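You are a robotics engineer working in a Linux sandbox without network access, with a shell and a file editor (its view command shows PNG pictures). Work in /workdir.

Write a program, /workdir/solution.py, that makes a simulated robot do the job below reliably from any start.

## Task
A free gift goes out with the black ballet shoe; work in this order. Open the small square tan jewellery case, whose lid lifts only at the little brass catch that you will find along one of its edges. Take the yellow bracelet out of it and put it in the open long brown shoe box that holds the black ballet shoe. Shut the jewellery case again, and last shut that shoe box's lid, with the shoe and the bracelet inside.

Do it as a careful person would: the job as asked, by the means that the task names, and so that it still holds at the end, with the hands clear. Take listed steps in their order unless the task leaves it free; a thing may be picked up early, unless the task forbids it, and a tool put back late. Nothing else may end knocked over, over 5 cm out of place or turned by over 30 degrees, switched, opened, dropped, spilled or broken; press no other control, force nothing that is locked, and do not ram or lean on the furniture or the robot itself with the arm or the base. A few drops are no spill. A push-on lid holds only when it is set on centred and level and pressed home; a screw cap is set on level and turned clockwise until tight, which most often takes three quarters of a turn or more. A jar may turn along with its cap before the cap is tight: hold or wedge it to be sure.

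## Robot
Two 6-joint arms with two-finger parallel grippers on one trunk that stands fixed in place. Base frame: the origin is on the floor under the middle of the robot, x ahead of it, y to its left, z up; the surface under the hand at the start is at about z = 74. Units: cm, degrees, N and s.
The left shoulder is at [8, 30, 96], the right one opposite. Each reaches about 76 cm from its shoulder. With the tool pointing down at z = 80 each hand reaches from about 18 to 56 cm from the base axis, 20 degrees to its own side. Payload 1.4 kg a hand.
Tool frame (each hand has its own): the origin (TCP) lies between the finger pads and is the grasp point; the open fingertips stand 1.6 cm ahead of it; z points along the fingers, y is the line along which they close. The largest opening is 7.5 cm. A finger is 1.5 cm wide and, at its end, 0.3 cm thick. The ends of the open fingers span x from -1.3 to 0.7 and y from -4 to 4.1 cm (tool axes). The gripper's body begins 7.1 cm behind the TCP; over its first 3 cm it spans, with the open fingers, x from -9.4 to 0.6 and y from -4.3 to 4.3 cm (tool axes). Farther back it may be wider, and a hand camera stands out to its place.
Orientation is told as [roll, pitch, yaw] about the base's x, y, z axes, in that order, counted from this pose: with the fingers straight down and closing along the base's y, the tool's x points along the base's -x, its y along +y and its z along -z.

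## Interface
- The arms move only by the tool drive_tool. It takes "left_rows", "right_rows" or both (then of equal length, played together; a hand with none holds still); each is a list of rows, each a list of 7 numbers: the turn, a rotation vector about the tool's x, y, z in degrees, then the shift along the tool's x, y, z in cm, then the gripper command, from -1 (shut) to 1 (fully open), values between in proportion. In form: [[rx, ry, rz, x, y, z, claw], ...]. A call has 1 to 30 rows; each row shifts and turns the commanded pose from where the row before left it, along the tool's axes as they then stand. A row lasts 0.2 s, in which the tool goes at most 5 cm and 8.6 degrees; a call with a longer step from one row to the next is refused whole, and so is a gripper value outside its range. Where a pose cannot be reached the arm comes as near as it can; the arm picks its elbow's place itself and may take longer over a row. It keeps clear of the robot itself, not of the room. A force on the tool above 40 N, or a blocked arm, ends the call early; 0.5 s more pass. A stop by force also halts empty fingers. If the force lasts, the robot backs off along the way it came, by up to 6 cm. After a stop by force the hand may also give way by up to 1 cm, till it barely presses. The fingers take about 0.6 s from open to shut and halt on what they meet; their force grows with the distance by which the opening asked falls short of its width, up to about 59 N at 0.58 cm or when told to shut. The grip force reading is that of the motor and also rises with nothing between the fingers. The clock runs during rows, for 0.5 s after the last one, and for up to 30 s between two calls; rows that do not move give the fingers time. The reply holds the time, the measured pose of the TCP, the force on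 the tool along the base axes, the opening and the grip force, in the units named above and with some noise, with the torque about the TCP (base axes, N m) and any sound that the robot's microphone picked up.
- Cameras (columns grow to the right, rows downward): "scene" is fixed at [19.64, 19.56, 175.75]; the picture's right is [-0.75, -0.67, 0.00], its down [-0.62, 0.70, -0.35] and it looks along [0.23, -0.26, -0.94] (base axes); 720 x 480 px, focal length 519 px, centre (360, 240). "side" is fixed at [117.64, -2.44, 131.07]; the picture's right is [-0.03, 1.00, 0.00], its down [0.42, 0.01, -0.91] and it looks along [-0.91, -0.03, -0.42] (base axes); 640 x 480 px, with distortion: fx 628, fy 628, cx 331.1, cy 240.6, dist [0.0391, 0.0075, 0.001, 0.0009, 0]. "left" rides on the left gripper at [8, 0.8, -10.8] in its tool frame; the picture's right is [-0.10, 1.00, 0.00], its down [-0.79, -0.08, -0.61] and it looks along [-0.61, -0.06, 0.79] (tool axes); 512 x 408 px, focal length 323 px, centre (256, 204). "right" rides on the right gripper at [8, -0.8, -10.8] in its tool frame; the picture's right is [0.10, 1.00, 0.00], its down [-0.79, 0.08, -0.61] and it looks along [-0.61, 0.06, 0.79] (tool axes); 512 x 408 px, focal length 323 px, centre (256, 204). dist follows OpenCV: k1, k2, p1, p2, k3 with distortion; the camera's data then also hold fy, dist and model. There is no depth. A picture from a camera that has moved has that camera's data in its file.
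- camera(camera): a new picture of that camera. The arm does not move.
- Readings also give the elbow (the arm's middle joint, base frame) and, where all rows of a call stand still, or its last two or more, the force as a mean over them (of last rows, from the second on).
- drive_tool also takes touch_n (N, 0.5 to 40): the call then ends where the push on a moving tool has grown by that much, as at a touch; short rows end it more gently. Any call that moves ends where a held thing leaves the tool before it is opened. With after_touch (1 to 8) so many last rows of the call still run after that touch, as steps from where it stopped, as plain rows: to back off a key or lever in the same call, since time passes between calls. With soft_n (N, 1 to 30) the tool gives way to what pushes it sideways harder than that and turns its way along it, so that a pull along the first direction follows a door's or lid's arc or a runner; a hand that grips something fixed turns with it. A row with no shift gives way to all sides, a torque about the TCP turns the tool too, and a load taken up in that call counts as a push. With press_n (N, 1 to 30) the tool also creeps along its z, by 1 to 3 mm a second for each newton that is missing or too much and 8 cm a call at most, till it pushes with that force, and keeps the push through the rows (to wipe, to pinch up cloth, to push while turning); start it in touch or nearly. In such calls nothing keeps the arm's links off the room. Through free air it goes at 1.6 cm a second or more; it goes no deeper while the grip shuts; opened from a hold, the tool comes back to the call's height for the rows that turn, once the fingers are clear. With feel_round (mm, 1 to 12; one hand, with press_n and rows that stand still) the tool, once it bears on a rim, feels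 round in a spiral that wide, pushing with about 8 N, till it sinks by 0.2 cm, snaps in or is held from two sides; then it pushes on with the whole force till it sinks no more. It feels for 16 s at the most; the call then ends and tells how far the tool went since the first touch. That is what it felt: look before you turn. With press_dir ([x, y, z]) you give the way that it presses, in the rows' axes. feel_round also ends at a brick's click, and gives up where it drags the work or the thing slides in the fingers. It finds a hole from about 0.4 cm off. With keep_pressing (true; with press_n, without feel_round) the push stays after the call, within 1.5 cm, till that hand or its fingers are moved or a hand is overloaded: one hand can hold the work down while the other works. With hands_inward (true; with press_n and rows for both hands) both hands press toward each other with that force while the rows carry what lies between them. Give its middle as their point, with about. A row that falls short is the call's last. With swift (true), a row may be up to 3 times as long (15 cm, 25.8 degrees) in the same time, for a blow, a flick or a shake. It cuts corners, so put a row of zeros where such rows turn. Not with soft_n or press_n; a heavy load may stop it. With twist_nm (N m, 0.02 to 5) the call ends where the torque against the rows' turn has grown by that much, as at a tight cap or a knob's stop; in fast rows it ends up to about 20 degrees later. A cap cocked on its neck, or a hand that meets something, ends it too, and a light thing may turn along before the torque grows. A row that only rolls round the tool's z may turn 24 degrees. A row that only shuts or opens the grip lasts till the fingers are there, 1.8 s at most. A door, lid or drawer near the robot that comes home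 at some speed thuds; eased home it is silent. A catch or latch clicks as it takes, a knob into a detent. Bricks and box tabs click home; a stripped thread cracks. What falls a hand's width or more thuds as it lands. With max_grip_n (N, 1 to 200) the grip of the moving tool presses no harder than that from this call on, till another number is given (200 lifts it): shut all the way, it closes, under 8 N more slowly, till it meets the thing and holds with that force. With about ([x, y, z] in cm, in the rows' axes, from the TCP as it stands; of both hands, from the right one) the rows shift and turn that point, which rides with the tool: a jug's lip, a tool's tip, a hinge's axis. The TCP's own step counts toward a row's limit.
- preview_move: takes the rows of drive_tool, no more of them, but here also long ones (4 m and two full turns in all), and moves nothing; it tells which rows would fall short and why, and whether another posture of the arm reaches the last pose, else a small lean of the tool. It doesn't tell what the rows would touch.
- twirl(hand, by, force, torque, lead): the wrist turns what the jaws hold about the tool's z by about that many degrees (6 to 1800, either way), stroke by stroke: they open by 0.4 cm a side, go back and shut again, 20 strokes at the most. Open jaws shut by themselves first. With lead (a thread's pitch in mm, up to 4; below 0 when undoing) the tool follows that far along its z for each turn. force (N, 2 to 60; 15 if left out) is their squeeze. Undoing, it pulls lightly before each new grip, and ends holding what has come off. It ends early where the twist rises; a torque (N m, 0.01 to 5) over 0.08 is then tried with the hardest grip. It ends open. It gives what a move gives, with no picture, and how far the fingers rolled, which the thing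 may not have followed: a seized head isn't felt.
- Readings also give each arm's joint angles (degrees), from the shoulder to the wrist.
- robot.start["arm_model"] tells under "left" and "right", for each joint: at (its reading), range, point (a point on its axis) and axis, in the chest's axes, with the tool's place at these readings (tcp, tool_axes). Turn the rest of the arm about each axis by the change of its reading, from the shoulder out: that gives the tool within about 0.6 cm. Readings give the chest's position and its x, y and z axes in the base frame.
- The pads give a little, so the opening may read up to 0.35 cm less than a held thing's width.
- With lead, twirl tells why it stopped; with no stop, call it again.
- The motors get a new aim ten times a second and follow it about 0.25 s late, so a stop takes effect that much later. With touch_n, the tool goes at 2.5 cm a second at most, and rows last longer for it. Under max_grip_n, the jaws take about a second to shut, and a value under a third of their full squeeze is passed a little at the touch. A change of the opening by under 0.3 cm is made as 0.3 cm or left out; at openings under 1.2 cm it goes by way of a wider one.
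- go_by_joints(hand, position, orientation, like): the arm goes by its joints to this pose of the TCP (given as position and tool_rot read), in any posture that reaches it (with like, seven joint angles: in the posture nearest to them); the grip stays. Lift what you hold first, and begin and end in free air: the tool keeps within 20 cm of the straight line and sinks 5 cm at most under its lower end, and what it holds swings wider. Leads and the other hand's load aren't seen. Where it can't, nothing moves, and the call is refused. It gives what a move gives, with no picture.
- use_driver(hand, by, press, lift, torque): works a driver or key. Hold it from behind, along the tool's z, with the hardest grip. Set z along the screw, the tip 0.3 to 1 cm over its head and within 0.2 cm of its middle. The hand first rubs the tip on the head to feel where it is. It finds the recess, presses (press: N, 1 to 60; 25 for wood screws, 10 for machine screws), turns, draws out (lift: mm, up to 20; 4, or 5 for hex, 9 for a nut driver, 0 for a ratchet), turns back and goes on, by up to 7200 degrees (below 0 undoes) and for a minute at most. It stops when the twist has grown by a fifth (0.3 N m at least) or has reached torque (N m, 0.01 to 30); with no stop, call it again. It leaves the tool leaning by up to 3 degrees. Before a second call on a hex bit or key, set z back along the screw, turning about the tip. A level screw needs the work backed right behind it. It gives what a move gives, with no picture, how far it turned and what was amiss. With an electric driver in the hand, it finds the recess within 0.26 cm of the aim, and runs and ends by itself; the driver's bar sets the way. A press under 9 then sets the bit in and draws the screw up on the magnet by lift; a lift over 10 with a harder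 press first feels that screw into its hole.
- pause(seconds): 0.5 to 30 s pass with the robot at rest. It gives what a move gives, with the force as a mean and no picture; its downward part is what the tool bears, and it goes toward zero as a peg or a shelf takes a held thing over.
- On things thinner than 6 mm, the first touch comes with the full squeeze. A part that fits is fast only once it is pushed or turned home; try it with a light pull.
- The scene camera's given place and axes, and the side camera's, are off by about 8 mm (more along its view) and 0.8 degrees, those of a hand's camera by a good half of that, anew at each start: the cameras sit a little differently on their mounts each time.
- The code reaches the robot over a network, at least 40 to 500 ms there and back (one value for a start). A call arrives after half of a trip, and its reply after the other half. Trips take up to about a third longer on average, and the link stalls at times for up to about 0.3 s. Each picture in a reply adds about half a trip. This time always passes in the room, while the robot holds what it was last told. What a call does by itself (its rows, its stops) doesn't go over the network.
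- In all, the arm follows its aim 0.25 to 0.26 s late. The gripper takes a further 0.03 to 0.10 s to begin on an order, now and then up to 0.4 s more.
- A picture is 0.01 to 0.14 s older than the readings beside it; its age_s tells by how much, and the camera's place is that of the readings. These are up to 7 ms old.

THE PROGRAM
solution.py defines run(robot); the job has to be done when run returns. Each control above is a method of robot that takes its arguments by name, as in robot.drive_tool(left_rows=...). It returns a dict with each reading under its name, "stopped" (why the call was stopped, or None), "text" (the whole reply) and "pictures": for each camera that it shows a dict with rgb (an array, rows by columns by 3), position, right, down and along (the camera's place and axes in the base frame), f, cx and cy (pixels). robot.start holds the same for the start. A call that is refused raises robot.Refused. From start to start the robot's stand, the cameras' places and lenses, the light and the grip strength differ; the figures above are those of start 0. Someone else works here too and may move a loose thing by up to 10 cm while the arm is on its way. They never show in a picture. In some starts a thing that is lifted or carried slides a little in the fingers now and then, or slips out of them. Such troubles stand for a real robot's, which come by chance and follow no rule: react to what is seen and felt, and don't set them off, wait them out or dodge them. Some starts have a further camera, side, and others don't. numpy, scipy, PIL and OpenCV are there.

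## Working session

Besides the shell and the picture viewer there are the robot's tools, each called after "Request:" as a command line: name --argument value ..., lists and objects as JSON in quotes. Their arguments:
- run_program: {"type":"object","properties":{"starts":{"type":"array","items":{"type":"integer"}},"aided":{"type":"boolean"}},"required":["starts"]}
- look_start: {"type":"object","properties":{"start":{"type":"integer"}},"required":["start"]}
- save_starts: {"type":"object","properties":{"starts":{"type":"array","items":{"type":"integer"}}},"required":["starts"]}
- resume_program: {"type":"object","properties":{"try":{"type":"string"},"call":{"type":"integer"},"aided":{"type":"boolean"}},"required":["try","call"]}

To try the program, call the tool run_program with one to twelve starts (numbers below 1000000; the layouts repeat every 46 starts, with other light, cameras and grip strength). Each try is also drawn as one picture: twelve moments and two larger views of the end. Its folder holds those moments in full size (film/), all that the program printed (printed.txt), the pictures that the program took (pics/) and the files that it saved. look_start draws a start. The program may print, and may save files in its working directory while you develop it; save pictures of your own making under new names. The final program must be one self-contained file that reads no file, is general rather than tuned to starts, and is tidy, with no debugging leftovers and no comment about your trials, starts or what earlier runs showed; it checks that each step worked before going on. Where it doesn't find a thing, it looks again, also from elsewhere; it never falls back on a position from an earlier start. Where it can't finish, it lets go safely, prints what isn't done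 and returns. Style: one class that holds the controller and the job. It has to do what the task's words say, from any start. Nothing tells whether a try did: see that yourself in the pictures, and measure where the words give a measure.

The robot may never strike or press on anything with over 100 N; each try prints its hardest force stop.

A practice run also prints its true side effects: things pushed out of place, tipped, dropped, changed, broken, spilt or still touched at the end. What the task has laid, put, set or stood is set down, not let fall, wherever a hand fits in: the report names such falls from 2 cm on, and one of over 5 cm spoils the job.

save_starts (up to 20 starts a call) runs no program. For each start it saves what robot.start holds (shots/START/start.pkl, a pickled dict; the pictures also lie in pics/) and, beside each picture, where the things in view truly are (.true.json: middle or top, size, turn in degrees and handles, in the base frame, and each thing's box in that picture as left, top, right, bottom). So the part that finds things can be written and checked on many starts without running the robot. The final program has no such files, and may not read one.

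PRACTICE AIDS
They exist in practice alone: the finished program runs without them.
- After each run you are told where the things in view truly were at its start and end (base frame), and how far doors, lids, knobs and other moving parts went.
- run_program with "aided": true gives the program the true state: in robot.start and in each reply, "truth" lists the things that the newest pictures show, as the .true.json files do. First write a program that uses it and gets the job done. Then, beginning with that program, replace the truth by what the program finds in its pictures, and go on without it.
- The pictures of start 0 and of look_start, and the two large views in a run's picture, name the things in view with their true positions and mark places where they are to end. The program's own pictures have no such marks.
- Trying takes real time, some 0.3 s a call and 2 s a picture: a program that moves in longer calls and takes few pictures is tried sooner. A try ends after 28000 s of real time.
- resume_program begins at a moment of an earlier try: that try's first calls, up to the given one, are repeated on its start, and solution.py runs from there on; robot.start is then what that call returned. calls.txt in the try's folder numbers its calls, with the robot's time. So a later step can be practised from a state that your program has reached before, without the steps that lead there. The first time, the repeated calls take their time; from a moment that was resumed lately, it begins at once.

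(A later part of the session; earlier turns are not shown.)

Request:
run_program --starts '[110,111,112,113,114,115,116,117]'

```text
start 110: the program ran to its end; ended at 219 s after 110 calls; force stops 0; side effects: none; picture: runs/019_start110/film.png
truly, at the start (base frame, cm): jewelry case lid middle [53.0, -15.1, 78.0], turned to -0.0 degrees (shut 0.0, open 100.0); long shoe box top [46.9, 21.2, 74.3], turned -96.0 degrees; long shoe box lid middle [46.0, 11.4, 90.6], turned to 120.0 degrees (shut 0.0, open 150.0); slide sandal middle [49.9, 35.4, 87.5], turned -91.0 degrees; narrow shoe box lid middle [52.3, 35.6, 84.2], turned to -0.0 degrees (shut 0.0, open 150.0); long shoe box middle [46.1, 21.3, 79.1], turned -96.0 degrees; ballet shoe middle [46.9, 20.9, 77.4], turned -90.0 degrees; narrow shoe box middle [52.3, 34.9, 79.1], turned -93.0 degrees; jewelry case middle [53.0, -15.0, 75.4], turned 0.0 degrees; sneaker middle [54.3, 49.9, 92.8], turned -87.0 degrees; small carton lid middle [55.8, 53.2, 86.8], turned to -0.0 degrees (shut 0.0, open 150.0); small carton middle [55.8, 54.0, 80.3], turned -89.0 degrees; ballet shoe middle [62.0, 62.6, 90.9], turned -88.0 degrees; jewelled sandal middle [79.2, 12.5, 86.7], turned -96.0 degrees; worn shoe box lid middle [78.0, 10.2, 84.2], turned to -0.0 degrees (shut 0.0, open 150.0); worn shoe box middle [78.8, 12.4, 79.1], turned -96.0 degrees
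truly, at the end (base frame, cm): jewelry case lid middle [53.4, -14.5, 78.0], turned to -0.0 degrees (shut 0.0, open 100.0); long shoe box lid middle [47.0, 21.9, 84.3], turned to -0.0 degrees (shut 0.0, open 150.0); jewelry case middle [53.4, -14.4, 75.4], turned 4.0 degrees; slide sandal middle [49.9, 35.4, 87.5], turned -91.0 degrees; long shoe box middle [46.1, 21.3, 79.1], turned -96.0 degrees; ballet shoe middle [46.9, 20.9, 77.4], turned -90.0 degrees; narrow shoe box lid middle [52.3, 35.6, 84.2], turned to -0.0 degrees (shut 0.0, open 150.0); narrow shoe box middle [52.3, 34.9, 79.1], turned -93.0 degrees; sneaker middle [54.3, 49.9, 92.8], turned -87.0 degrees; UV shoe sanitizer middle [88.2, -36.0, 81.7], turned -90.0 degrees; worn shoe box lid middle [78.0, 10.2, 84.2], turned to -0.0 degrees (shut 0.0, open 150.0); jewelled sandal middle [79.2, 12.5, 86.7], turned -96.0 degrees; small carton lid middle [55.8, 53.2, 86.8], turned to -0.0 degrees (shut 0.0, open 150.0); UV shoe sanitizer lid middle [91.8, -36.0, 90.4], turned to -0.0 degrees (shut 0.0, open 105.0); worn shoe box middle [78.8, 12.4, 79.1], turned -96.0 degrees
truly, parts that move: jewelry case lid turns from 0 (shut) to 100 (open) degrees: -0 at the start, -0 to 93.6 on the way, -0 at the end; long shoe box lid turns from 0 (shut) to 150 (open) degrees: 120 at the start, -0 to 120.1 on the way, -0 at the end; narrow shoe box lid turns from 0 (shut) to 150 (open) degrees: -0 at the start, -0 to -0 on the way, -0 at the end; small carton lid turns from 0 (shut) to 150 (open) degrees: -0 at the start, -0 to -0 on the way, -0 at the end; worn shoe box lid turns from 0 (shut) to 150 (open) degrees: -0 at the start, -0 to -0 on the way, -0 at the end; UV shoe sanitizer lid turns from 0 (shut) to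 105 (open) degrees: -0 at the start, -0 to -0 on the way, -0 at the end; UV shoe sanitizer start key slides from 0 (shut) to 5 (open) mm: -0 at the start, -0 to -0 on the way, -0 at the end
Done: the bracelet is in the shoe box, and both lids are shut.

start 111: the program ran to its end; ended at 238 s after 120 calls; force stops 0; side effects: none; picture: runs/019_start111/film.png
truly, at the start (base frame, cm): jewelry case lid middle [53.0, -20.1, 78.0], turned to -0.0 degrees (shut 0.0, open 100.0); long shoe box top [46.9, 16.2, 74.3], turned -96.0 degrees; long shoe box lid middle [46.0, 6.4, 90.6], turned to 120.0 degrees (shut 0.0, open 150.0); slide sandal middle [49.9, 30.4, 87.5], turned -91.0 degrees; narrow shoe box lid middle [52.3, 30.6, 84.2], turned to -0.0 degrees (shut 0.0, open 150.0); narrow shoe box middle [52.3, 29.9, 79.1], turned -93.0 degrees; long shoe box middle [46.1, 16.3, 79.1], turned -96.0 degrees; ballet shoe middle [46.9, 15.9, 77.4], turned -90.0 degrees; jewelry case middle [53.0, -20.0, 75.4], turned 0.0 degrees; sneaker middle [54.3, 44.9, 92.8], turned -87.0 degrees; small carton lid middle [55.8, 48.2, 86.8], turned to -0.0 degrees (shut 0.0, open 150.0); small carton middle [55.8, 49.0, 80.3], turned -89.0 degrees; ballet shoe middle [62.0, 57.6, 90.9], turned -88.0 degrees; UV shoe sanitizer start key middle [69.4, -47.0, 79.6], slid to -0.0 (shut 0.0, open 0.5); jewelled sandal middle [79.2, 7.5, 86.7], turned -96.0 degrees
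truly, at the end (base frame, cm): jewelry case lid middle [53.2, -20.2, 78.0], turned to -0.0 degrees (shut 0.0, open 100.0); long shoe box lid middle [47.0, 16.9, 84.3], turned to -0.0 degrees (shut 0.0, open 150.0); jewelry case middle [53.2, -20.1, 75.4], turned 0.0 degrees; slide sandal middle [49.9, 30.4, 87.5], turned -91.0 degrees; long shoe box middle [46.1, 16.3, 79.1], turned -95.0 degrees; UV shoe sanitizer start key middle [69.4, -47.0, 79.6], slid to -0.0 (shut 0.0, open 0.5); narrow shoe box lid middle [52.3, 30.6, 84.2], turned to -0.0 degrees (shut 0.0, open 150.0); ballet shoe middle [46.9, 15.9, 77.4], turned -90.0 degrees; narrow shoe box middle [52.3, 29.9, 79.1], turned -93.0 degrees; wash dish middle [85.0, -22.0, 76.3], turned -90.0 degrees; sneaker middle [54.3, 44.9, 92.8], turned -87.0 degrees; UV shoe sanitizer middle [88.2, -41.0, 81.7], turned -90.0 degrees; worn shoe box lid middle [78.0, 5.2, 84.2], turned to -0.0 degrees (shut 0.0, open 150.0); small carton lid middle [55.8, 48.2, 86.8], turned to -0.0 degrees (shut 0.0, open 150.0); jewelled sandal middle [79.2, 7.5, 86.7], turned -96.0 degrees; UV shoe sanitizer lid middle [91.8, -41.0, 90.4], turned to -0.0 degrees (shut 0.0, open 105.0)
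truly, parts that move: jewelry case lid turns from 0 (shut) to 100 (open) degrees: -0 at the start, -0 to 90.5 on the way, -0 at the end; long shoe box lid turns from 0 (shut) to 150 (open) degrees: 120 at the start, -0 to 120.1 on the way, -0 at the end; narrow shoe box lid turns from 0 (shut) to 150 (open) degrees: -0 at the start, -0 to -0 on the way, -0 at the end; small carton lid turns from 0 (shut) to 150 (open) degrees: -0 at the start, -0 to -0 on the way, -0 at the end; UV shoe sanitizer start key slides from 0 (shut) to 5 (open) mm: -0 at the start, -0 to -0 on the way, -0 at the end; worn shoe box lid turns from 0 (shut) to 150 (open) degrees: -0 at the start, -0 to -0 on the way, -0 at the end; UV shoe sanitizer lid turns from 0 (shut) to 105 (open) degrees: -0 at the start, -0 to -0 on the way, -0 at the end
Done: the bracelet is in the shoe box, and both lids are shut.

start 112: the program ran to its end; ended at 203 s after 119 calls; force stops 0; side effects: none; picture: runs/019_start112/film.png
truly, at the start (base frame, cm): jewelry case lid middle [53.0, -25.1, 78.0], turned to -0.0 degrees (shut 0.0, open 100.0); long shoe box top [46.9, 11.2, 74.3], turned -96.0 degrees; long shoe box lid middle [46.0, 1.4, 90.6], turned to 120.0 degrees (shut 0.0, open 150.0); slide sandal middle [49.9, 25.4, 87.5], turned -91.0 degrees; jewelry case middle [53.0, -25.0, 75.4], turned 0.0 degrees; narrow shoe box lid middle [52.3, 25.6, 84.2], turned to -0.0 degrees (shut 0.0, open 150.0); narrow shoe box middle [52.3, 24.9, 79.1], turned -93.0 degrees; sneaker middle [54.3, 39.9, 92.8], turned -87.0 degrees; long shoe box middle [46.1, 11.3, 79.1], turned -96.0 degrees; ballet shoe middle [46.9, 10.9, 77.4], turned -90.0 degrees; small carton lid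 middle [55.8, 43.2, 86.8], turned to -0.0 degrees (shut 0.0, open 150.0); small carton middle [55.8, 44.0, 80.3], turned -89.0 degrees; ballet shoe middle [62.0, 52.6, 90.9], turned -88.0 degrees
truly, at the end (base frame, cm): jewelry case lid middle [53.1, -24.2, 78.0], turned to -0.0 degrees (shut 0.0, open 100.0); long shoe box lid middle [47.0, 11.9, 84.3], turned to -0.0 degrees (shut 0.0, open 150.0); jewelry case middle [53.1, -24.1, 75.4], turned 1.0 degrees; slide sandal middle [49.9, 25.4, 87.5], turned -91.0 degrees; long shoe box middle [46.1, 11.3, 79.1], turned -96.0 degrees; ballet shoe middle [46.9, 10.9, 77.4], turned -90.0 degrees; narrow shoe box lid middle [52.3, 25.6, 84.2], turned to -0.0 degrees (shut 0.0, open 150.0); narrow shoe box middle [52.3, 24.9, 79.1], turned -93.0 degrees; wash dish middle [85.0, -27.0, 76.3], turned -90.0 degrees; sneaker middle [54.3, 39.9, 92.8], turned -87.0 degrees; UV shoe sanitizer middle [88.2, -46.0, 81.7], turned -90.0 degrees; worn shoe box lid middle [78.0, 0.2, 84.2], turned to -0.0 degrees (shut 0.0, open 150.0); jewelled sandal middle [79.2, 2.5, 86.7], turned -96.0 degrees; small carton lid middle [55.8, 43.2, 86.8], turned to -0.0 degrees (shut 0.0, open 150.0); UV shoe sanitizer lid middle [91.8, -46.0, 90.4], turned to -0.0 degrees (shut 0.0, open 105.0); worn shoe box middle [78.8, 2.4, 79.1], turned -96.0 degrees
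truly, parts that move: jewelry case lid turns from 0 (shut) to 100 (open) degrees: -0 at the start, -0 to 97.4 on the way, -0 at the end; long shoe box lid turns from 0 (shut) to 150 (open) degrees: 120 at the start, -0 to 120.1 on the way, -0 at the end; narrow shoe box lid turns from 0 (shut) to 150 (open) degrees: -0 at the start, -0 to -0 on the way, -0 at the end; small carton lid turns from 0 (shut) to 150 (open) degrees: -0 at the start, -0 to -0 on the way, -0 at the end; worn shoe box lid turns from 0 (shut) to 150 (open) degrees: -0 at the start, -0 to -0 on the way, -0 at the end; UV shoe sanitizer lid turns from 0 (shut) to 105 (open) degrees: -0 at the start, -0 to -0 on the way, -0 at the end; UV shoe sanitizer start key slides from 0 (shut) to 5 (open) mm: -0 at the start, -0 to -0 on the way, -0 at the end
Done: the bracelet is in the shoe box, and both lids are shut.

start 113: the program ran to its end; ended at 192 s after 122 calls; force stops 0; side effects: none; picture: runs/019_start113/film.png
truly, at the start (base frame, cm): jewelry case lid middle [48.0, -20.1, 78.0], turned to -0.0 degrees (shut 0.0, open 100.0); long shoe box top [41.9, 16.2, 74.3], turned -96.0 degrees; long shoe box lid middle [41.0, 6.4, 90.6], turned to 120.0 degrees (shut 0.0, open 150.0); slide sandal middle [44.9, 30.4, 87.5], turned -91.0 degrees; narrow shoe box lid middle [47.3, 30.6, 84.2], turned to -0.0 degrees (shut 0.0, open 150.0); jewelry case middle [48.0, -20.0, 75.4], turned 0.0 degrees; narrow shoe box middle [47.3, 29.9, 79.1], turned -93.0 degrees; long shoe box middle [41.1, 16.3, 79.1], turned -96.0 degrees; ballet shoe middle [41.9, 15.9, 77.4], turned -90.0 degrees; sneaker middle [49.3, 44.9, 92.8], turned -87.0 degrees; small carton lid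 middle [50.8, 48.2, 86.8], turned to -0.0 degrees (shut 0.0, open 150.0); small carton middle [50.8, 49.0, 80.3], turned -89.0 degrees; UV shoe sanitizer start key middle [64.4, -47.0, 79.6], slid to -0.0 (shut 0.0, open 0.5); ballet shoe middle [57.0, 57.6, 90.9], turned -88.0 degrees; UV shoe sanitizer middle [83.2, -41.0, 81.7], turned -90.0 degrees; wash dish middle [80.0, -22.0, 76.3], turned -90.0 degrees
truly, at the end (base frame, cm): jewelry case lid middle [48.3, -19.2, 78.0], turned to -0.0 degrees (shut 0.0, open 100.0); long shoe box top [41.9, 16.2, 74.3], turned -95.0 degrees; long shoe box lid middle [42.0, 16.9, 84.3], turned to -0.0 degrees (shut 0.0, open 150.0); jewelry case middle [48.3, -19.1, 75.4], turned 0.0 degrees; slide sandal middle [44.9, 30.4, 87.5], turned -91.0 degrees; long shoe box middle [41.1, 16.3, 79.1], turned -95.0 degrees; ballet shoe middle [41.9, 15.9, 77.4], turned -90.0 degrees; narrow shoe box lid middle [47.3, 30.6, 84.2], turned to -0.0 degrees (shut 0.0, open 150.0); wash dish middle [80.0, -22.0, 76.3], turned -90.0 degrees; narrow shoe box middle [47.3, 29.9, 79.1], turned -93.0 degrees; UV shoe sanitizer middle [83.2, -41.0, 81.7], turned -90.0 degrees; sneaker middle [49.3, 44.9, 92.8], turned -87.0 degrees; UV shoe sanitizer lid middle [86.8, -41.0, 90.4], turned to -0.0 degrees (shut 0.0, open 105.0); worn shoe box lid middle [73.0, 5.2, 84.2], turned to -0.0 degrees (shut 0.0, open 150.0); jewelled sandal middle [74.2, 7.5, 86.7], turned -96.0 degrees; small carton lid middle [50.8, 48.2, 86.8], turned to -0.0 degrees (shut 0.0, open 150.0)
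truly, parts that move: jewelry case lid turns from 0 (shut) to 100 (open) degrees: -0 at the start, -0 to 96.3 on the way, -0 at the end; long shoe box lid turns from 0 (shut) to 150 (open) degrees: 120 at the start, -0 to 120.1 on the way, -0 at the end; narrow shoe box lid turns from 0 (shut) to 150 (open) degrees: -0 at the start, -0 to -0 on the way, -0 at the end; small carton lid turns from 0 (shut) to 150 (open) degrees: -0 at the start, -0 to -0 on the way, -0 at the end; UV shoe sanitizer start key slides from 0 (shut) to 5 (open) mm: -0 at the start, -0 to -0 on the way, -0 at the end; worn shoe box lid turns from 0 (shut) to 150 (open) degrees: -0 at the start, -0 to -0 on the way, -0 at the end; UV shoe sanitizer lid turns from 0 (shut) to 105 (open) degrees: -0 at the start, -0 to -0 on the way, -0 at the end
Done: the bracelet is in the shoe box, and both lids are shut.

start 114: the program ran to its end; ended at 204 s after 114 calls; force stops 0; side effects: none; picture: runs/019_start114/film.png
truly, at the start (base frame, cm): jewelry case lid middle [53.0, -15.1, 78.0], turned to -0.0 degrees (shut 0.0, open 100.0); long shoe box top [46.9, 21.2, 74.3], turned -96.0 degrees; long shoe box lid middle [46.0, 11.4, 90.6], turned to 120.0 degrees (shut 0.0, open 150.0); slide sandal middle [49.9, 35.4, 87.5], turned -91.0 degrees; narrow shoe box lid middle [52.3, 35.6, 84.2], turned to -0.0 degrees (shut 0.0, open 150.0); long shoe box middle [46.1, 21.3, 79.1], turned -96.0 degrees; ballet shoe middle [46.9, 20.9, 77.4], turned -90.0 degrees; narrow shoe box middle [52.3, 34.9, 79.1], turned -93.0 degrees; jewelry case middle [53.0, -15.0, 75.4], turned 0.0 degrees; sneaker middle [54.3, 49.9, 92.8], turned -87.0 degrees; small carton lid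 middle [55.8, 53.2, 86.8], turned to -0.0 degrees (shut 0.0, open 150.0); small carton middle [55.8, 54.0, 80.3], turned -89.0 degrees; UV shoe sanitizer start key middle [69.4, -42.0, 79.6], slid to -0.0 (shut 0.0, open 0.5); jewelled sandal middle [79.2, 12.5, 86.7], turned -96.0 degrees; worn shoe box lid middle [78.0, 10.2, 84.2], turned to -0.0 degrees (shut 0.0, open 150.0); worn shoe box middle [78.8, 12.4, 79.1], turned -96.0 degrees
truly, at the end (base frame, cm): jewelry case lid middle [53.1, -15.1, 78.0], turned to -0.0 degrees (shut 0.0, open 100.0); long shoe box top [46.9, 21.2, 74.3], turned -95.0 degrees; long shoe box lid middle [47.0, 21.9, 84.3], turned to -0.0 degrees (shut 0.0, open 150.0); jewelry case middle [53.1, -15.0, 75.4], turned 1.0 degrees; UV shoe sanitizer start key middle [69.4, -42.0, 79.6], slid to -0.0 (shut 0.0, open 0.5); slide sandal middle [49.9, 35.4, 87.5], turned -91.0 degrees; long shoe box middle [46.1, 21.3, 79.1], turned -95.0 degrees; ballet shoe middle [46.9, 20.9, 77.4], turned -90.0 degrees; narrow shoe box lid middle [52.3, 35.6, 84.2], turned to -0.0 degrees (shut 0.0, open 150.0); narrow shoe box middle [52.3, 34.9, 79.1], turned -93.0 degrees; UV shoe sanitizer middle [88.2, -36.0, 81.7], turned -90.0 degrees; sneaker middle [54.3, 49.9, 92.8], turned -87.0 degrees; UV shoe sanitizer lid middle [91.8, -36.0, 90.4], turned to -0.0 degrees (shut 0.0, open 105.0); worn shoe box lid middle [78.0, 10.2, 84.2], turned to -0.0 degrees (shut 0.0, open 150.0); small carton lid middle [55.8, 53.2, 86.8], turned to -0.0 degrees (shut 0.0, open 150.0); jewelled sandal middle [79.2, 12.5, 86.7], turned -96.0 degrees
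truly, parts that move: jewelry case lid turns from 0 (shut) to 100 (open) degrees: -0 at the start, -0 to 95.8 on the way, -0 at the end; long shoe box lid turns from 0 (shut) to 150 (open) degrees: 120 at the start, -0 to 120.1 on the way, -0 at the end; narrow shoe box lid turns from 0 (shut) to 150 (open) degrees: -0 at the start, -0 to -0 on the way, -0 at the end; small carton lid turns from 0 (shut) to 150 (open) degrees: -0 at the start, -0 to -0 on the way, -0 at the end; UV shoe sanitizer start key slides from 0 (shut) to 5 (open) mm: -0 at the start, -0 to -0 on the way, -0 at the end; worn shoe box lid turns from 0 (shut) to 150 (open) degrees: -0 at the start, -0 to -0 on the way, -0 at the end; UV shoe sanitizer lid turns from 0 (shut) to 105 (open) degrees: -0 at the start, -0 to -0 on the way, -0 at the end
Done: the bracelet is in the shoe box, and both lids are shut.

start 115: the program ran to its end; ended at 190 s after 110 calls; force stops 0; side effects: none; picture: runs/019_start115/film.png
truly, at the start (base frame, cm): jewelry case lid middle [53.0, -20.1, 78.0], turned to -0.0 degrees (shut 0.0, open 100.0); long shoe box top [46.9, 16.2, 74.3], turned -96.0 degrees; long shoe box lid middle [46.0, 6.4, 90.6], turned to 120.0 degrees (shut 0.0, open 150.0); slide sandal middle [49.9, 30.4, 87.5], turned -91.0 degrees; narrow shoe box lid middle [52.3, 30.6, 84.2], turned to -0.0 degrees (shut 0.0, open 150.0); narrow shoe box middle [52.3, 29.9, 79.1], turned -93.0 degrees; long shoe box middle [46.1, 16.3, 79.1], turned -96.0 degrees; ballet shoe middle [46.9, 15.9, 77.4], turned -90.0 degrees; jewelry case middle [53.0, -20.0, 75.4], turned 0.0 degrees; sneaker middle [54.3, 44.9, 92.8], turned -87.0 degrees; small carton lid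 middle [55.8, 48.2, 86.8], turned to -0.0 degrees (shut 0.0, open 150.0); small carton middle [55.8, 49.0, 80.3], turned -89.0 degrees; UV shoe sanitizer start key middle [69.4, -47.0, 79.6], slid to -0.0 (shut 0.0, open 0.5); jewelled sandal middle [79.2, 7.5, 86.7], turned -96.0 degrees
truly, at the end (base frame, cm): jewelry case lid middle [53.1, -20.2, 78.0], turned to -0.0 degrees (shut 0.0, open 100.0); long shoe box lid middle [47.0, 16.9, 84.3], turned to -0.0 degrees (shut 0.0, open 150.0); jewelry case middle [53.1, -20.2, 75.4], turned 0.0 degrees; slide sandal middle [49.9, 30.4, 87.5], turned -91.0 degrees; long shoe box middle [46.1, 16.3, 79.1], turned -95.0 degrees; UV shoe sanitizer start key middle [69.4, -47.0, 79.6], slid to -0.0 (shut 0.0, open 0.5); ballet shoe middle [46.9, 15.9, 77.4], turned -90.0 degrees; narrow shoe box lid middle [52.3, 30.6, 84.2], turned to -0.0 degrees (shut 0.0, open 150.0); narrow shoe box middle [52.3, 29.9, 79.1], turned -93.0 degrees; UV shoe sanitizer middle [88.2, -41.0, 81.7], turned -90.0 degrees; sneaker middle [54.3, 44.9, 92.8], turned -87.0 degrees; worn shoe box lid middle [78.0, 5.2, 84.2], turned to -0.0 degrees (shut 0.0, open 150.0); UV shoe sanitizer lid middle [91.8, -41.0, 90.4], turned to -0.0 degrees (shut 0.0, open 105.0); small carton lid middle [55.8, 48.2, 86.8], turned to -0.0 degrees (shut 0.0, open 150.0); jewelled sandal middle [79.2, 7.5, 86.7], turned -96.0 degrees
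truly, parts that move: jewelry case lid turns from 0 (shut) to 100 (open) degrees: -0 at the start, -0 to 91.8 on the way, -0 at the end; long shoe box lid turns from 0 (shut) to 150 (open) degrees: 120 at the start, -0 to 120.1 on the way, -0 at the end; narrow shoe box lid turns from 0 (shut) to 150 (open) degrees: -0 at the start, -0 to -0 on the way, -0 at the end; small carton lid turns from 0 (shut) to 150 (open) degrees: -0 at the start, -0 to -0 on the way, -0 at the end; UV shoe sanitizer start key slides from 0 (shut) to 5 (open) mm: -0 at the start, -0 to -0 on the way, -0 at the end; worn shoe box lid turns from 0 (shut) to 150 (open) degrees: -0 at the start, -0 to -0 on the way, -0 at the end; UV shoe sanitizer lid turns from 0 (shut) to 105 (open) degrees: -0 at the start, -0 to -0 on the way, -0 at the end
Done: the bracelet is in the shoe box, and both lids are shut.

start 116: the program ran to its end; ended at 232 s after 118 calls; force stops 0; side effects: none; picture: runs/019_start116/film.png
truly, at the start (base frame, cm): jewelry case lid middle [53.0, -25.1, 78.0], turned to -0.0 degrees (shut 0.0, open 100.0); long shoe box top [46.9, 11.2, 74.3], turned -96.0 degrees; long shoe box lid middle [46.0, 1.4, 90.6], turned to 120.0 degrees (shut 0.0, open 150.0); slide sandal middle [49.9, 25.4, 87.5], turned -91.0 degrees; jewelry case middle [53.0, -25.0, 75.4], turned 0.0 degrees; narrow shoe box lid middle [52.3, 25.6, 84.2], turned to -0.0 degrees (shut 0.0, open 150.0); narrow shoe box middle [52.3, 24.9, 79.1], turned -93.0 degrees; sneaker middle [54.3, 39.9, 92.8], turned -87.0 degrees; long shoe box middle [46.1, 11.3, 79.1], turned -96.0 degrees; ballet shoe middle [46.9, 10.9, 77.4], turned -90.0 degrees; small carton lid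 middle [55.8, 43.2, 86.8], turned to -0.0 degrees (shut 0.0, open 150.0); small carton middle [55.8, 44.0, 80.3], turned -89.0 degrees; UV shoe sanitizer start key middle [69.4, -52.0, 79.6], slid to -0.0 (shut 0.0, open 0.5); ballet shoe middle [62.0, 52.6, 90.9], turned -88.0 degrees
truly, at the end (base frame, cm): jewelry case lid middle [53.0, -24.9, 78.0], turned to -0.0 degrees (shut 0.0, open 100.0); long shoe box top [46.9, 11.2, 74.3], turned -96.0 degrees; long shoe box lid middle [47.0, 11.9, 84.3], turned to -0.0 degrees (shut 0.0, open 150.0); jewelry case middle [53.0, -24.8, 75.4], turned 1.0 degrees; slide sandal middle [49.9, 25.4, 87.5], turned -91.0 degrees; long shoe box middle [46.1, 11.3, 79.1], turned -96.0 degrees; ballet shoe middle [46.9, 10.9, 77.4], turned -90.0 degrees; narrow shoe box lid middle [52.3, 25.6, 84.2], turned to -0.0 degrees (shut 0.0, open 150.0); UV shoe sanitizer start key middle [69.4, -52.0, 79.6], slid to -0.0 (shut 0.0, open 0.5); narrow shoe box middle [52.3, 24.9, 79.1], turned -93.0 degrees; wash dish middle [85.0, -27.0, 76.3], turned -90.0 degrees; sneaker middle [54.3, 39.9, 92.8], turned -87.0 degrees; UV shoe sanitizer middle [88.2, -46.0, 81.7], turned -90.0 degrees; worn shoe box lid middle [78.0, 0.2, 84.2], turned to -0.0 degrees (shut 0.0, open 150.0); small carton lid middle [55.8, 43.2, 86.8], turned to -0.0 degrees (shut 0.0, open 150.0); jewelled sandal middle [79.2, 2.5, 86.7], turned -96.0 degrees
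truly, parts that move: jewelry case lid turns from 0 (shut) to 100 (open) degrees: -0 at the start, -0 to 100 on the way, -0 at the end; long shoe box lid turns from 0 (shut) to 150 (open) degrees: 120 at the start, -0 to 120.1 on the way, -0 at the end; narrow shoe box lid turns from 0 (shut) to 150 (open) degrees: -0 at the start, -0 to -0 on the way, -0 at the end; small carton lid turns from 0 (shut) to 150 (open) degrees: -0 at the start, -0 to -0 on the way, -0 at the end; UV shoe sanitizer start key slides from 0 (shut) to 5 (open) mm: -0 at the start, -0 to -0 on the way, -0 at the end; worn shoe box lid turns from 0 (shut) to 150 (open) degrees: -0 at the start, -0 to -0 on the way, -0 at the end; UV shoe sanitizer lid turns from 0 (shut) to 105 (open) degrees: -0 at the start, -0 to -0 on the way, -0 at the end
Done: the bracelet is in the shoe box, and both lids are shut.

start 117: the program ran to its end; ended at 245 s after 126 calls; force stops 0; side effects: none; picture: runs/019_start117/film.png
truly, at the start (base frame, cm): jewelry case lid middle [48.0, -20.1, 78.0], turned to -0.0 degrees (shut 0.0, open 100.0); long shoe box top [41.9, 16.2, 74.3], turned -96.0 degrees; long shoe box lid middle [41.0, 6.4, 90.6], turned to 120.0 degrees (shut 0.0, open 150.0); slide sandal middle [44.9, 30.4, 87.5], turned -91.0 degrees; narrow shoe box lid middle [47.3, 30.6, 84.2], turned to -0.0 degrees (shut 0.0, open 150.0); jewelry case middle [48.0, -20.0, 75.4], turned 0.0 degrees; narrow shoe box middle [47.3, 29.9, 79.1], turned -93.0 degrees; long shoe box middle [41.1, 16.3, 79.1], turned -96.0 degrees; ballet shoe middle [41.9, 15.9, 77.4], turned -90.0 degrees; sneaker middle [49.3, 44.9, 92.8], turned -87.0 degrees; small carton lid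 middle [50.8, 48.2, 86.8], turned to -0.0 degrees (shut 0.0, open 150.0); small carton middle [50.8, 49.0, 80.3], turned -89.0 degrees; UV shoe sanitizer middle [83.2, -41.0, 81.7], turned -90.0 degrees; wash dish middle [80.0, -22.0, 76.3], turned -90.0 degrees
truly, at the end (base frame, cm): jewelry case lid middle [48.1, -20.2, 78.0], turned to -0.0 degrees (shut 0.0, open 100.0); long shoe box lid middle [42.0, 16.9, 84.3], turned to -0.0 degrees (shut 0.0, open 150.0); jewelry case middle [48.1, -20.2, 75.4], turned 1.0 degrees; slide sandal middle [44.9, 30.4, 87.5], turned -91.0 degrees; long shoe box middle [41.1, 16.3, 79.1], turned -95.0 degrees; ballet shoe middle [41.9, 15.9, 77.4], turned -90.0 degrees; narrow shoe box lid middle [47.3, 30.6, 84.2], turned to -0.0 degrees (shut 0.0, open 150.0); wash dish middle [80.0, -22.0, 76.3], turned -90.0 degrees; narrow shoe box middle [47.3, 29.9, 79.1], turned -93.0 degrees; UV shoe sanitizer middle [83.2, -41.0, 81.7], turned -90.0 degrees; worn shoe box lid middle [73.0, 5.2, 84.2], turned to -0.0 degrees (shut 0.0, open 150.0); sneaker middle [49.3, 44.9, 92.8], turned -87.0 degrees; jewelled sandal middle [74.2, 7.5, 86.7], turned -96.0 degrees; UV shoe sanitizer lid middle [86.8, -41.0, 90.4], turned to -0.0 degrees (shut 0.0, open 105.0); worn shoe box middle [73.8, 7.4, 79.1], turned -96.0 degrees; small carton lid middle [50.8, 48.2, 86.8], turned to -0.0 degrees (shut 0.0, open 150.0)
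truly, parts that move: jewelry case lid turns from 0 (shut) to 100 (open) degrees: -0 at the start, -0 to 100 on the way, -0 at the end; long shoe box lid turns from 0 (shut) to 150 (open) degrees: 120 at the start, -0 to 120.1 on the way, -0 at the end; narrow shoe box lid turns from 0 (shut) to 150 (open) degrees: -0 at the start, -0 to -0 on the way, -0 at the end; small carton lid turns from 0 (shut) to 150 (open) degrees: -0 at the start, -0 to -0 on the way, -0 at the end; UV shoe sanitizer lid turns from 0 (shut) to 105 (open) degrees: -0 at the start, -0 to -0 on the way, -0 at the end; worn shoe box lid turns from 0 (shut) to 150 (open) degrees: -0 at the start, -0 to -0 on the way, -0 at the end; UV shoe sanitizer start key slides from 0 (shut) to 5 (open) mm: -0 at the start, -0 to -0 on the way, -0 at the end
t130.2 move_bracelet: the shoe box has moved
Done: the bracelet is in the shoe box, and both lids are shut.
```

```bash
cd /workdir; ls; ls runs | tail -30; cat dev/pl.sh; cat dev/build.sh; cat dev/p_dev.py
```

```text
__pycache__
dev
pics
runs
shots
solution.py
start0
015_start23
015_start24
015_start25
016_start100
016_start101
016_start102
016_start103
016_start104
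016_start105
016_start106
016_start107
016_start108
016_start109
017_start21
017_start22
017_start23
017_start26
018_start27
018_start28
018_start29
018_start30
018_start31
019_start110
019_start111
019_start112
019_start113
019_start114
019_start115
019_start116
019_start117
#!/bin/bash
# compact log of a run
sed -E "s/np\.(float64|int64)//g; s/array//g; s/ +/ /g; s/Fit\(x=//; s/share=\((0\.[0-9]{2})[0-9]*\)/sh \1/; s/support=//; s/\('box( lid)?', \[[^]]*\], (120\.0, None|0, -96\.0)\),? ?//g; s/[(),']//g" /workdir/runs/$(printf %03d $1)_start${2:-*}/log.txt | cut -c1-220
#!/bin/bash
# usage: build.sh tail-files...
cd /workdir
cat dev/p_head.py dev/p_motion.py dev/p_case_vis.py $( [ -f dev/p_box_vis.py ] && echo dev/p_box_vis.py ) dev/p_job.py > solution.py
for f in "$@"; do cat dev/$f.py >> solution.py; done
python3 -m py_compile solution.py && wc -l solution.py


import pickle, sys, os, traceback
np.set_printoptions(precision=2, suppress=True, linewidth=200)


class Spy:
    def __init__(s, robot):
        s.r, s.start, s.Refused, s.truth, s.n = robot, robot.start, robot.Refused, robot.start.get("truth"), 0

    def __getattr__(s, name):
        def call(**kw):
            out = getattr(s.r, name)(**kw)
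            s.n += 1
            s.last = out
            if out.get("truth"):
                s.truth = out["truth"]
            if name != "camera":
                extra = [x[:150] for x in out["text"].split("\n") if not x.startswith(("left_", "right_", "time", "chest", "stops so far")) and "joints allow" not in x]
                if extra:
                    print("    TEXT", extra)
            return out
        return call


class Dev(GiftPacker):
    hooks = []

    def __init__(s, robot):
        super().__init__(Spy(robot))
        s.k = 0
        s.insettle = False
        s.stack = []
        s.count = {}

    def event(s, what):
        """hooks: (step, what, nth time, function)"""
        key = (s.stack[-1] if s.stack else "", what)
        s.count[key] = s.count.get(key, 0) + 1
        for step, w, n, f in s.hooks:
            if (step, w) == key and n == s.count[key]:
                print("!! HOOK", key, n)
                s.stack.append("hook")
                try:
                    f(s)
                finally:
                    s.stack.pop()

    def arrive(s, hand, place, axes, *a, **kw):
        s.event("arrive")
        s.insettle = True
        n = s.robot.n
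        try:
            super().arrive(hand, place, axes, *a, **kw)
        finally:
            s.insettle = False
            print(f"  #{s.robot.n} arrive {hand[0]} x{s.robot.n - n}", s.pose(hand)[0], "err", s.pose(hand)[0] - place, "w", s.width(hand))

    def move(s, hand, path, *a, **kw):
        if not s.insettle:
            s.event("move")
        goal = path[-1] if len(path) else s.pose(hand)
        try:
            super().move(hand, path, *a, **kw)
        finally:
            e = motion(goal, s.pose(hand))
            if not s.insettle or np.linalg.norm(e[:3]) > 1:
                print(f"  #{s.robot.n} t{s.state['time']} {'PRESS ' if 'press_n' in kw else ''}{hand[0]}", s.pose(hand)[0].round(1), "err", e[:3].round(1), round(np.linalg.norm(e[3:]), 1),
                      "F", np.round(s.state[hand + "_ft_force"]), "w", s.width(hand), s.state[hand + "_grasp_force"], s.state["stopped"] or "")

    def view(s, camera):
        s.event("view")
        v = super().view(camera)
        s.k += 1
        d = dict(v, rgb=np.asarray(s.robot.last["pictures"][camera]["rgb"]), gains=s.gains[camera], gap=s.gap, free=v["free"].astype(np.uint8), camera=camera,
                 truth=s.robot.last.get("truth"), case=None if s.case is None else s.case.copy(), step=list(s.stack),
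                 box=None if s.box is None else s.box.copy(), poses={h: s.pose(h) for h in s.model}, skew=dict(s.skew))
        pickle.dump(d, open(f"v{s.k:02d}_{camera}.pkl", "wb"))
        tr = [(t["name"].replace("jewelry ", "").replace("long shoe ", ""), t["centre"], t.get("now", t.get("tilt")), t.get("yaw"))
              for t in s.robot.last.get("truth") or [] if t["name"].startswith(("jewelry", "brac", "long")) and "centre" in t]
        print(f" VIEW {s.k} #{s.robot.n} {camera}", tr)
        return v

    def attempt(s, action):
        def wrapped():
            try:
                action()
            except (RuntimeError, s.robot.Refused) as e:
                print(f"t{s.state['time']} {action.__name__}: {str(e)[:90]}", file=sys.real)
                raise
        return super().attempt(wrapped)


def logged(name):
    def method(s, *a, **kw):
        if name in STEPS:
            print("==", name)
            s.stack.append(name)
            s.args = a
        s.event(name)
        try:
            out = getattr(GiftPacker, name)(*(a if isinstance(GiftPacker.__dict__[name], staticmethod) else (s, *a)), **kw)
        finally:
            if name in STEPS:
                s.stack.pop()
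        if name not in STEPS or out is not None:
            print("  ->", name, str(out).replace("\n", ""))
        return out
    method.__name__ = name
    return method


STEPS = ("find_case", "check_case", "lift_by_catch", "push_case_open", "pick_bracelet", "hand_over", "find_box", "set_down", "shut_case",
         "shut_box", "push_shut", "find_on_table", "check_box", "bracelet_in_box", "lay_down", "back_off", "park", "open_case", "move_bracelet")
for n in STEPS + ("calibrate", "fit_case", "catch_side", "track_case", "track_box", "search_ring", "fit_box", "widest_gap", "choose",
                  "fit_ring", "measure_held", "fit_offered_ring", "shows_gold", "shows_shoe"):
    setattr(Dev, n, logged(n))


def run(robot):
    sys.real, sys.stdout = sys.stdout, open("log.txt", "w")
    g = Dev(robot)
    start = STARTS.get(tuple(np.round(robot.start["pictures"]["scene"]["position"], 1)))
    g.hooks = SCENES.get(start, ALL)
    try:
        g.work()
    except Exception:
        traceback.print_exc(file=sys.stdout)
        print("CRASHED", traceback.format_exc().splitlines()[-1], file=sys.real)
    sys.stdout.close(); sys.stdout = sys.real
    print(open("log.txt").read().splitlines()[-1][:100])


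def slip(hand):
    def f(s):
        s.move(hand, [], opening=3.5, wait=4)
        s.move(hand, [], opening=0.0, wait=6)
    return f


def fool(what, *by):
    def f(s):
        if s.stack[-2] == "pick_bracelet":
            s.args[0][:2] += by[:2]
        getattr(s, what)[:len(by)] += by
    return f


def peek(hand):
    def f(s):
        keep = s.case.copy(), s.box.copy(), dict(s.skew)
        v = s.view(hand)
        ok = s.track_case(v, [s.case[4]]) if hand == "right" else s.track_box(v, 1.0)
        print("PEEK", hand, ok, (s.case - keep[0]) if hand == "right" else s.box - keep[1])
        s.case, s.box, s.skew = keep
    return f


ALL = [("push_shut", "move", 3, peek("right")), ("push_shut", "move", 9, peek("left"))]
SCENES = {}
STARTS = {(19.6, 19.6, 175.8): 0, (17.8, 10.9, 175.0): 1, (72.2, 6.2, 173.2): 2, (30.6, 2.7, 176.9): 3, (20.1, 18.5, 176.2): 4, (28.7, -4.6, 177.2): 5, (70.0, -2.4, 210.9): 6, (71.7, -0.7, 171.7): 7, (40.4, 25.0, 177.2): 8, (35.7, 7.1, 177.4): 9, (62.4, 9.9, 176.2): 10, (26.8, 4.5, 176.3): 11, (13.0, 13.7, 175.0): 12, (23.8, -5.1, 176.7): 13, (67.6, -1.6, 211.5): 14, (24.5, 12.0, 175.0): 15, (37.8, 30.9, 175.2): 16, (7.9, 7.5, 172.2): 17, (62.2, 0.9, 177.0): 18, (23.1, 1.4, 175.7): 19, (12.8, 16.2, 174.2): 20, (7.3, -4.5, 172.3): 21, (62.2, 18.5, 174.5): 22, (32.9, 0.3, 177.1): 23, (16.5, 19.4, 174.7): 24, (62.6, 17.0, 171.4): 25, (71.2, 13.6, 172.6): 26, (10.1, -7.9, 171.1): 27, (31.9, -9.9, 179.9): 28, (18.2, -5.2, 175.5): 29, (26.6, 0.3, 178.1): 30, (27.1, 2.8, 176.4): 31, (23.6, -6.3, 176.4): 32, (69.1, 18.0, 172.4): 33, (16.2, 10.5, 173.0): 34, (60.6, 18.8, 175.0): 35, (13.4, -4.6, 172.7): 36, (38.0, 7.3, 177.4): 37, (25.4, -4.3, 176.1): 38, (14.2, 5.7, 173.0): 39, (18.4, -4.2, 174.2): 40, (22.5, 20.8, 172.4): 41, (28.0, -9.8, 176.1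): 42, (19.0, 11.6, 174.0): 43, (22.7, -1.2, 175.5): 44, (14.5, 14.9, 171.5): 45}
```

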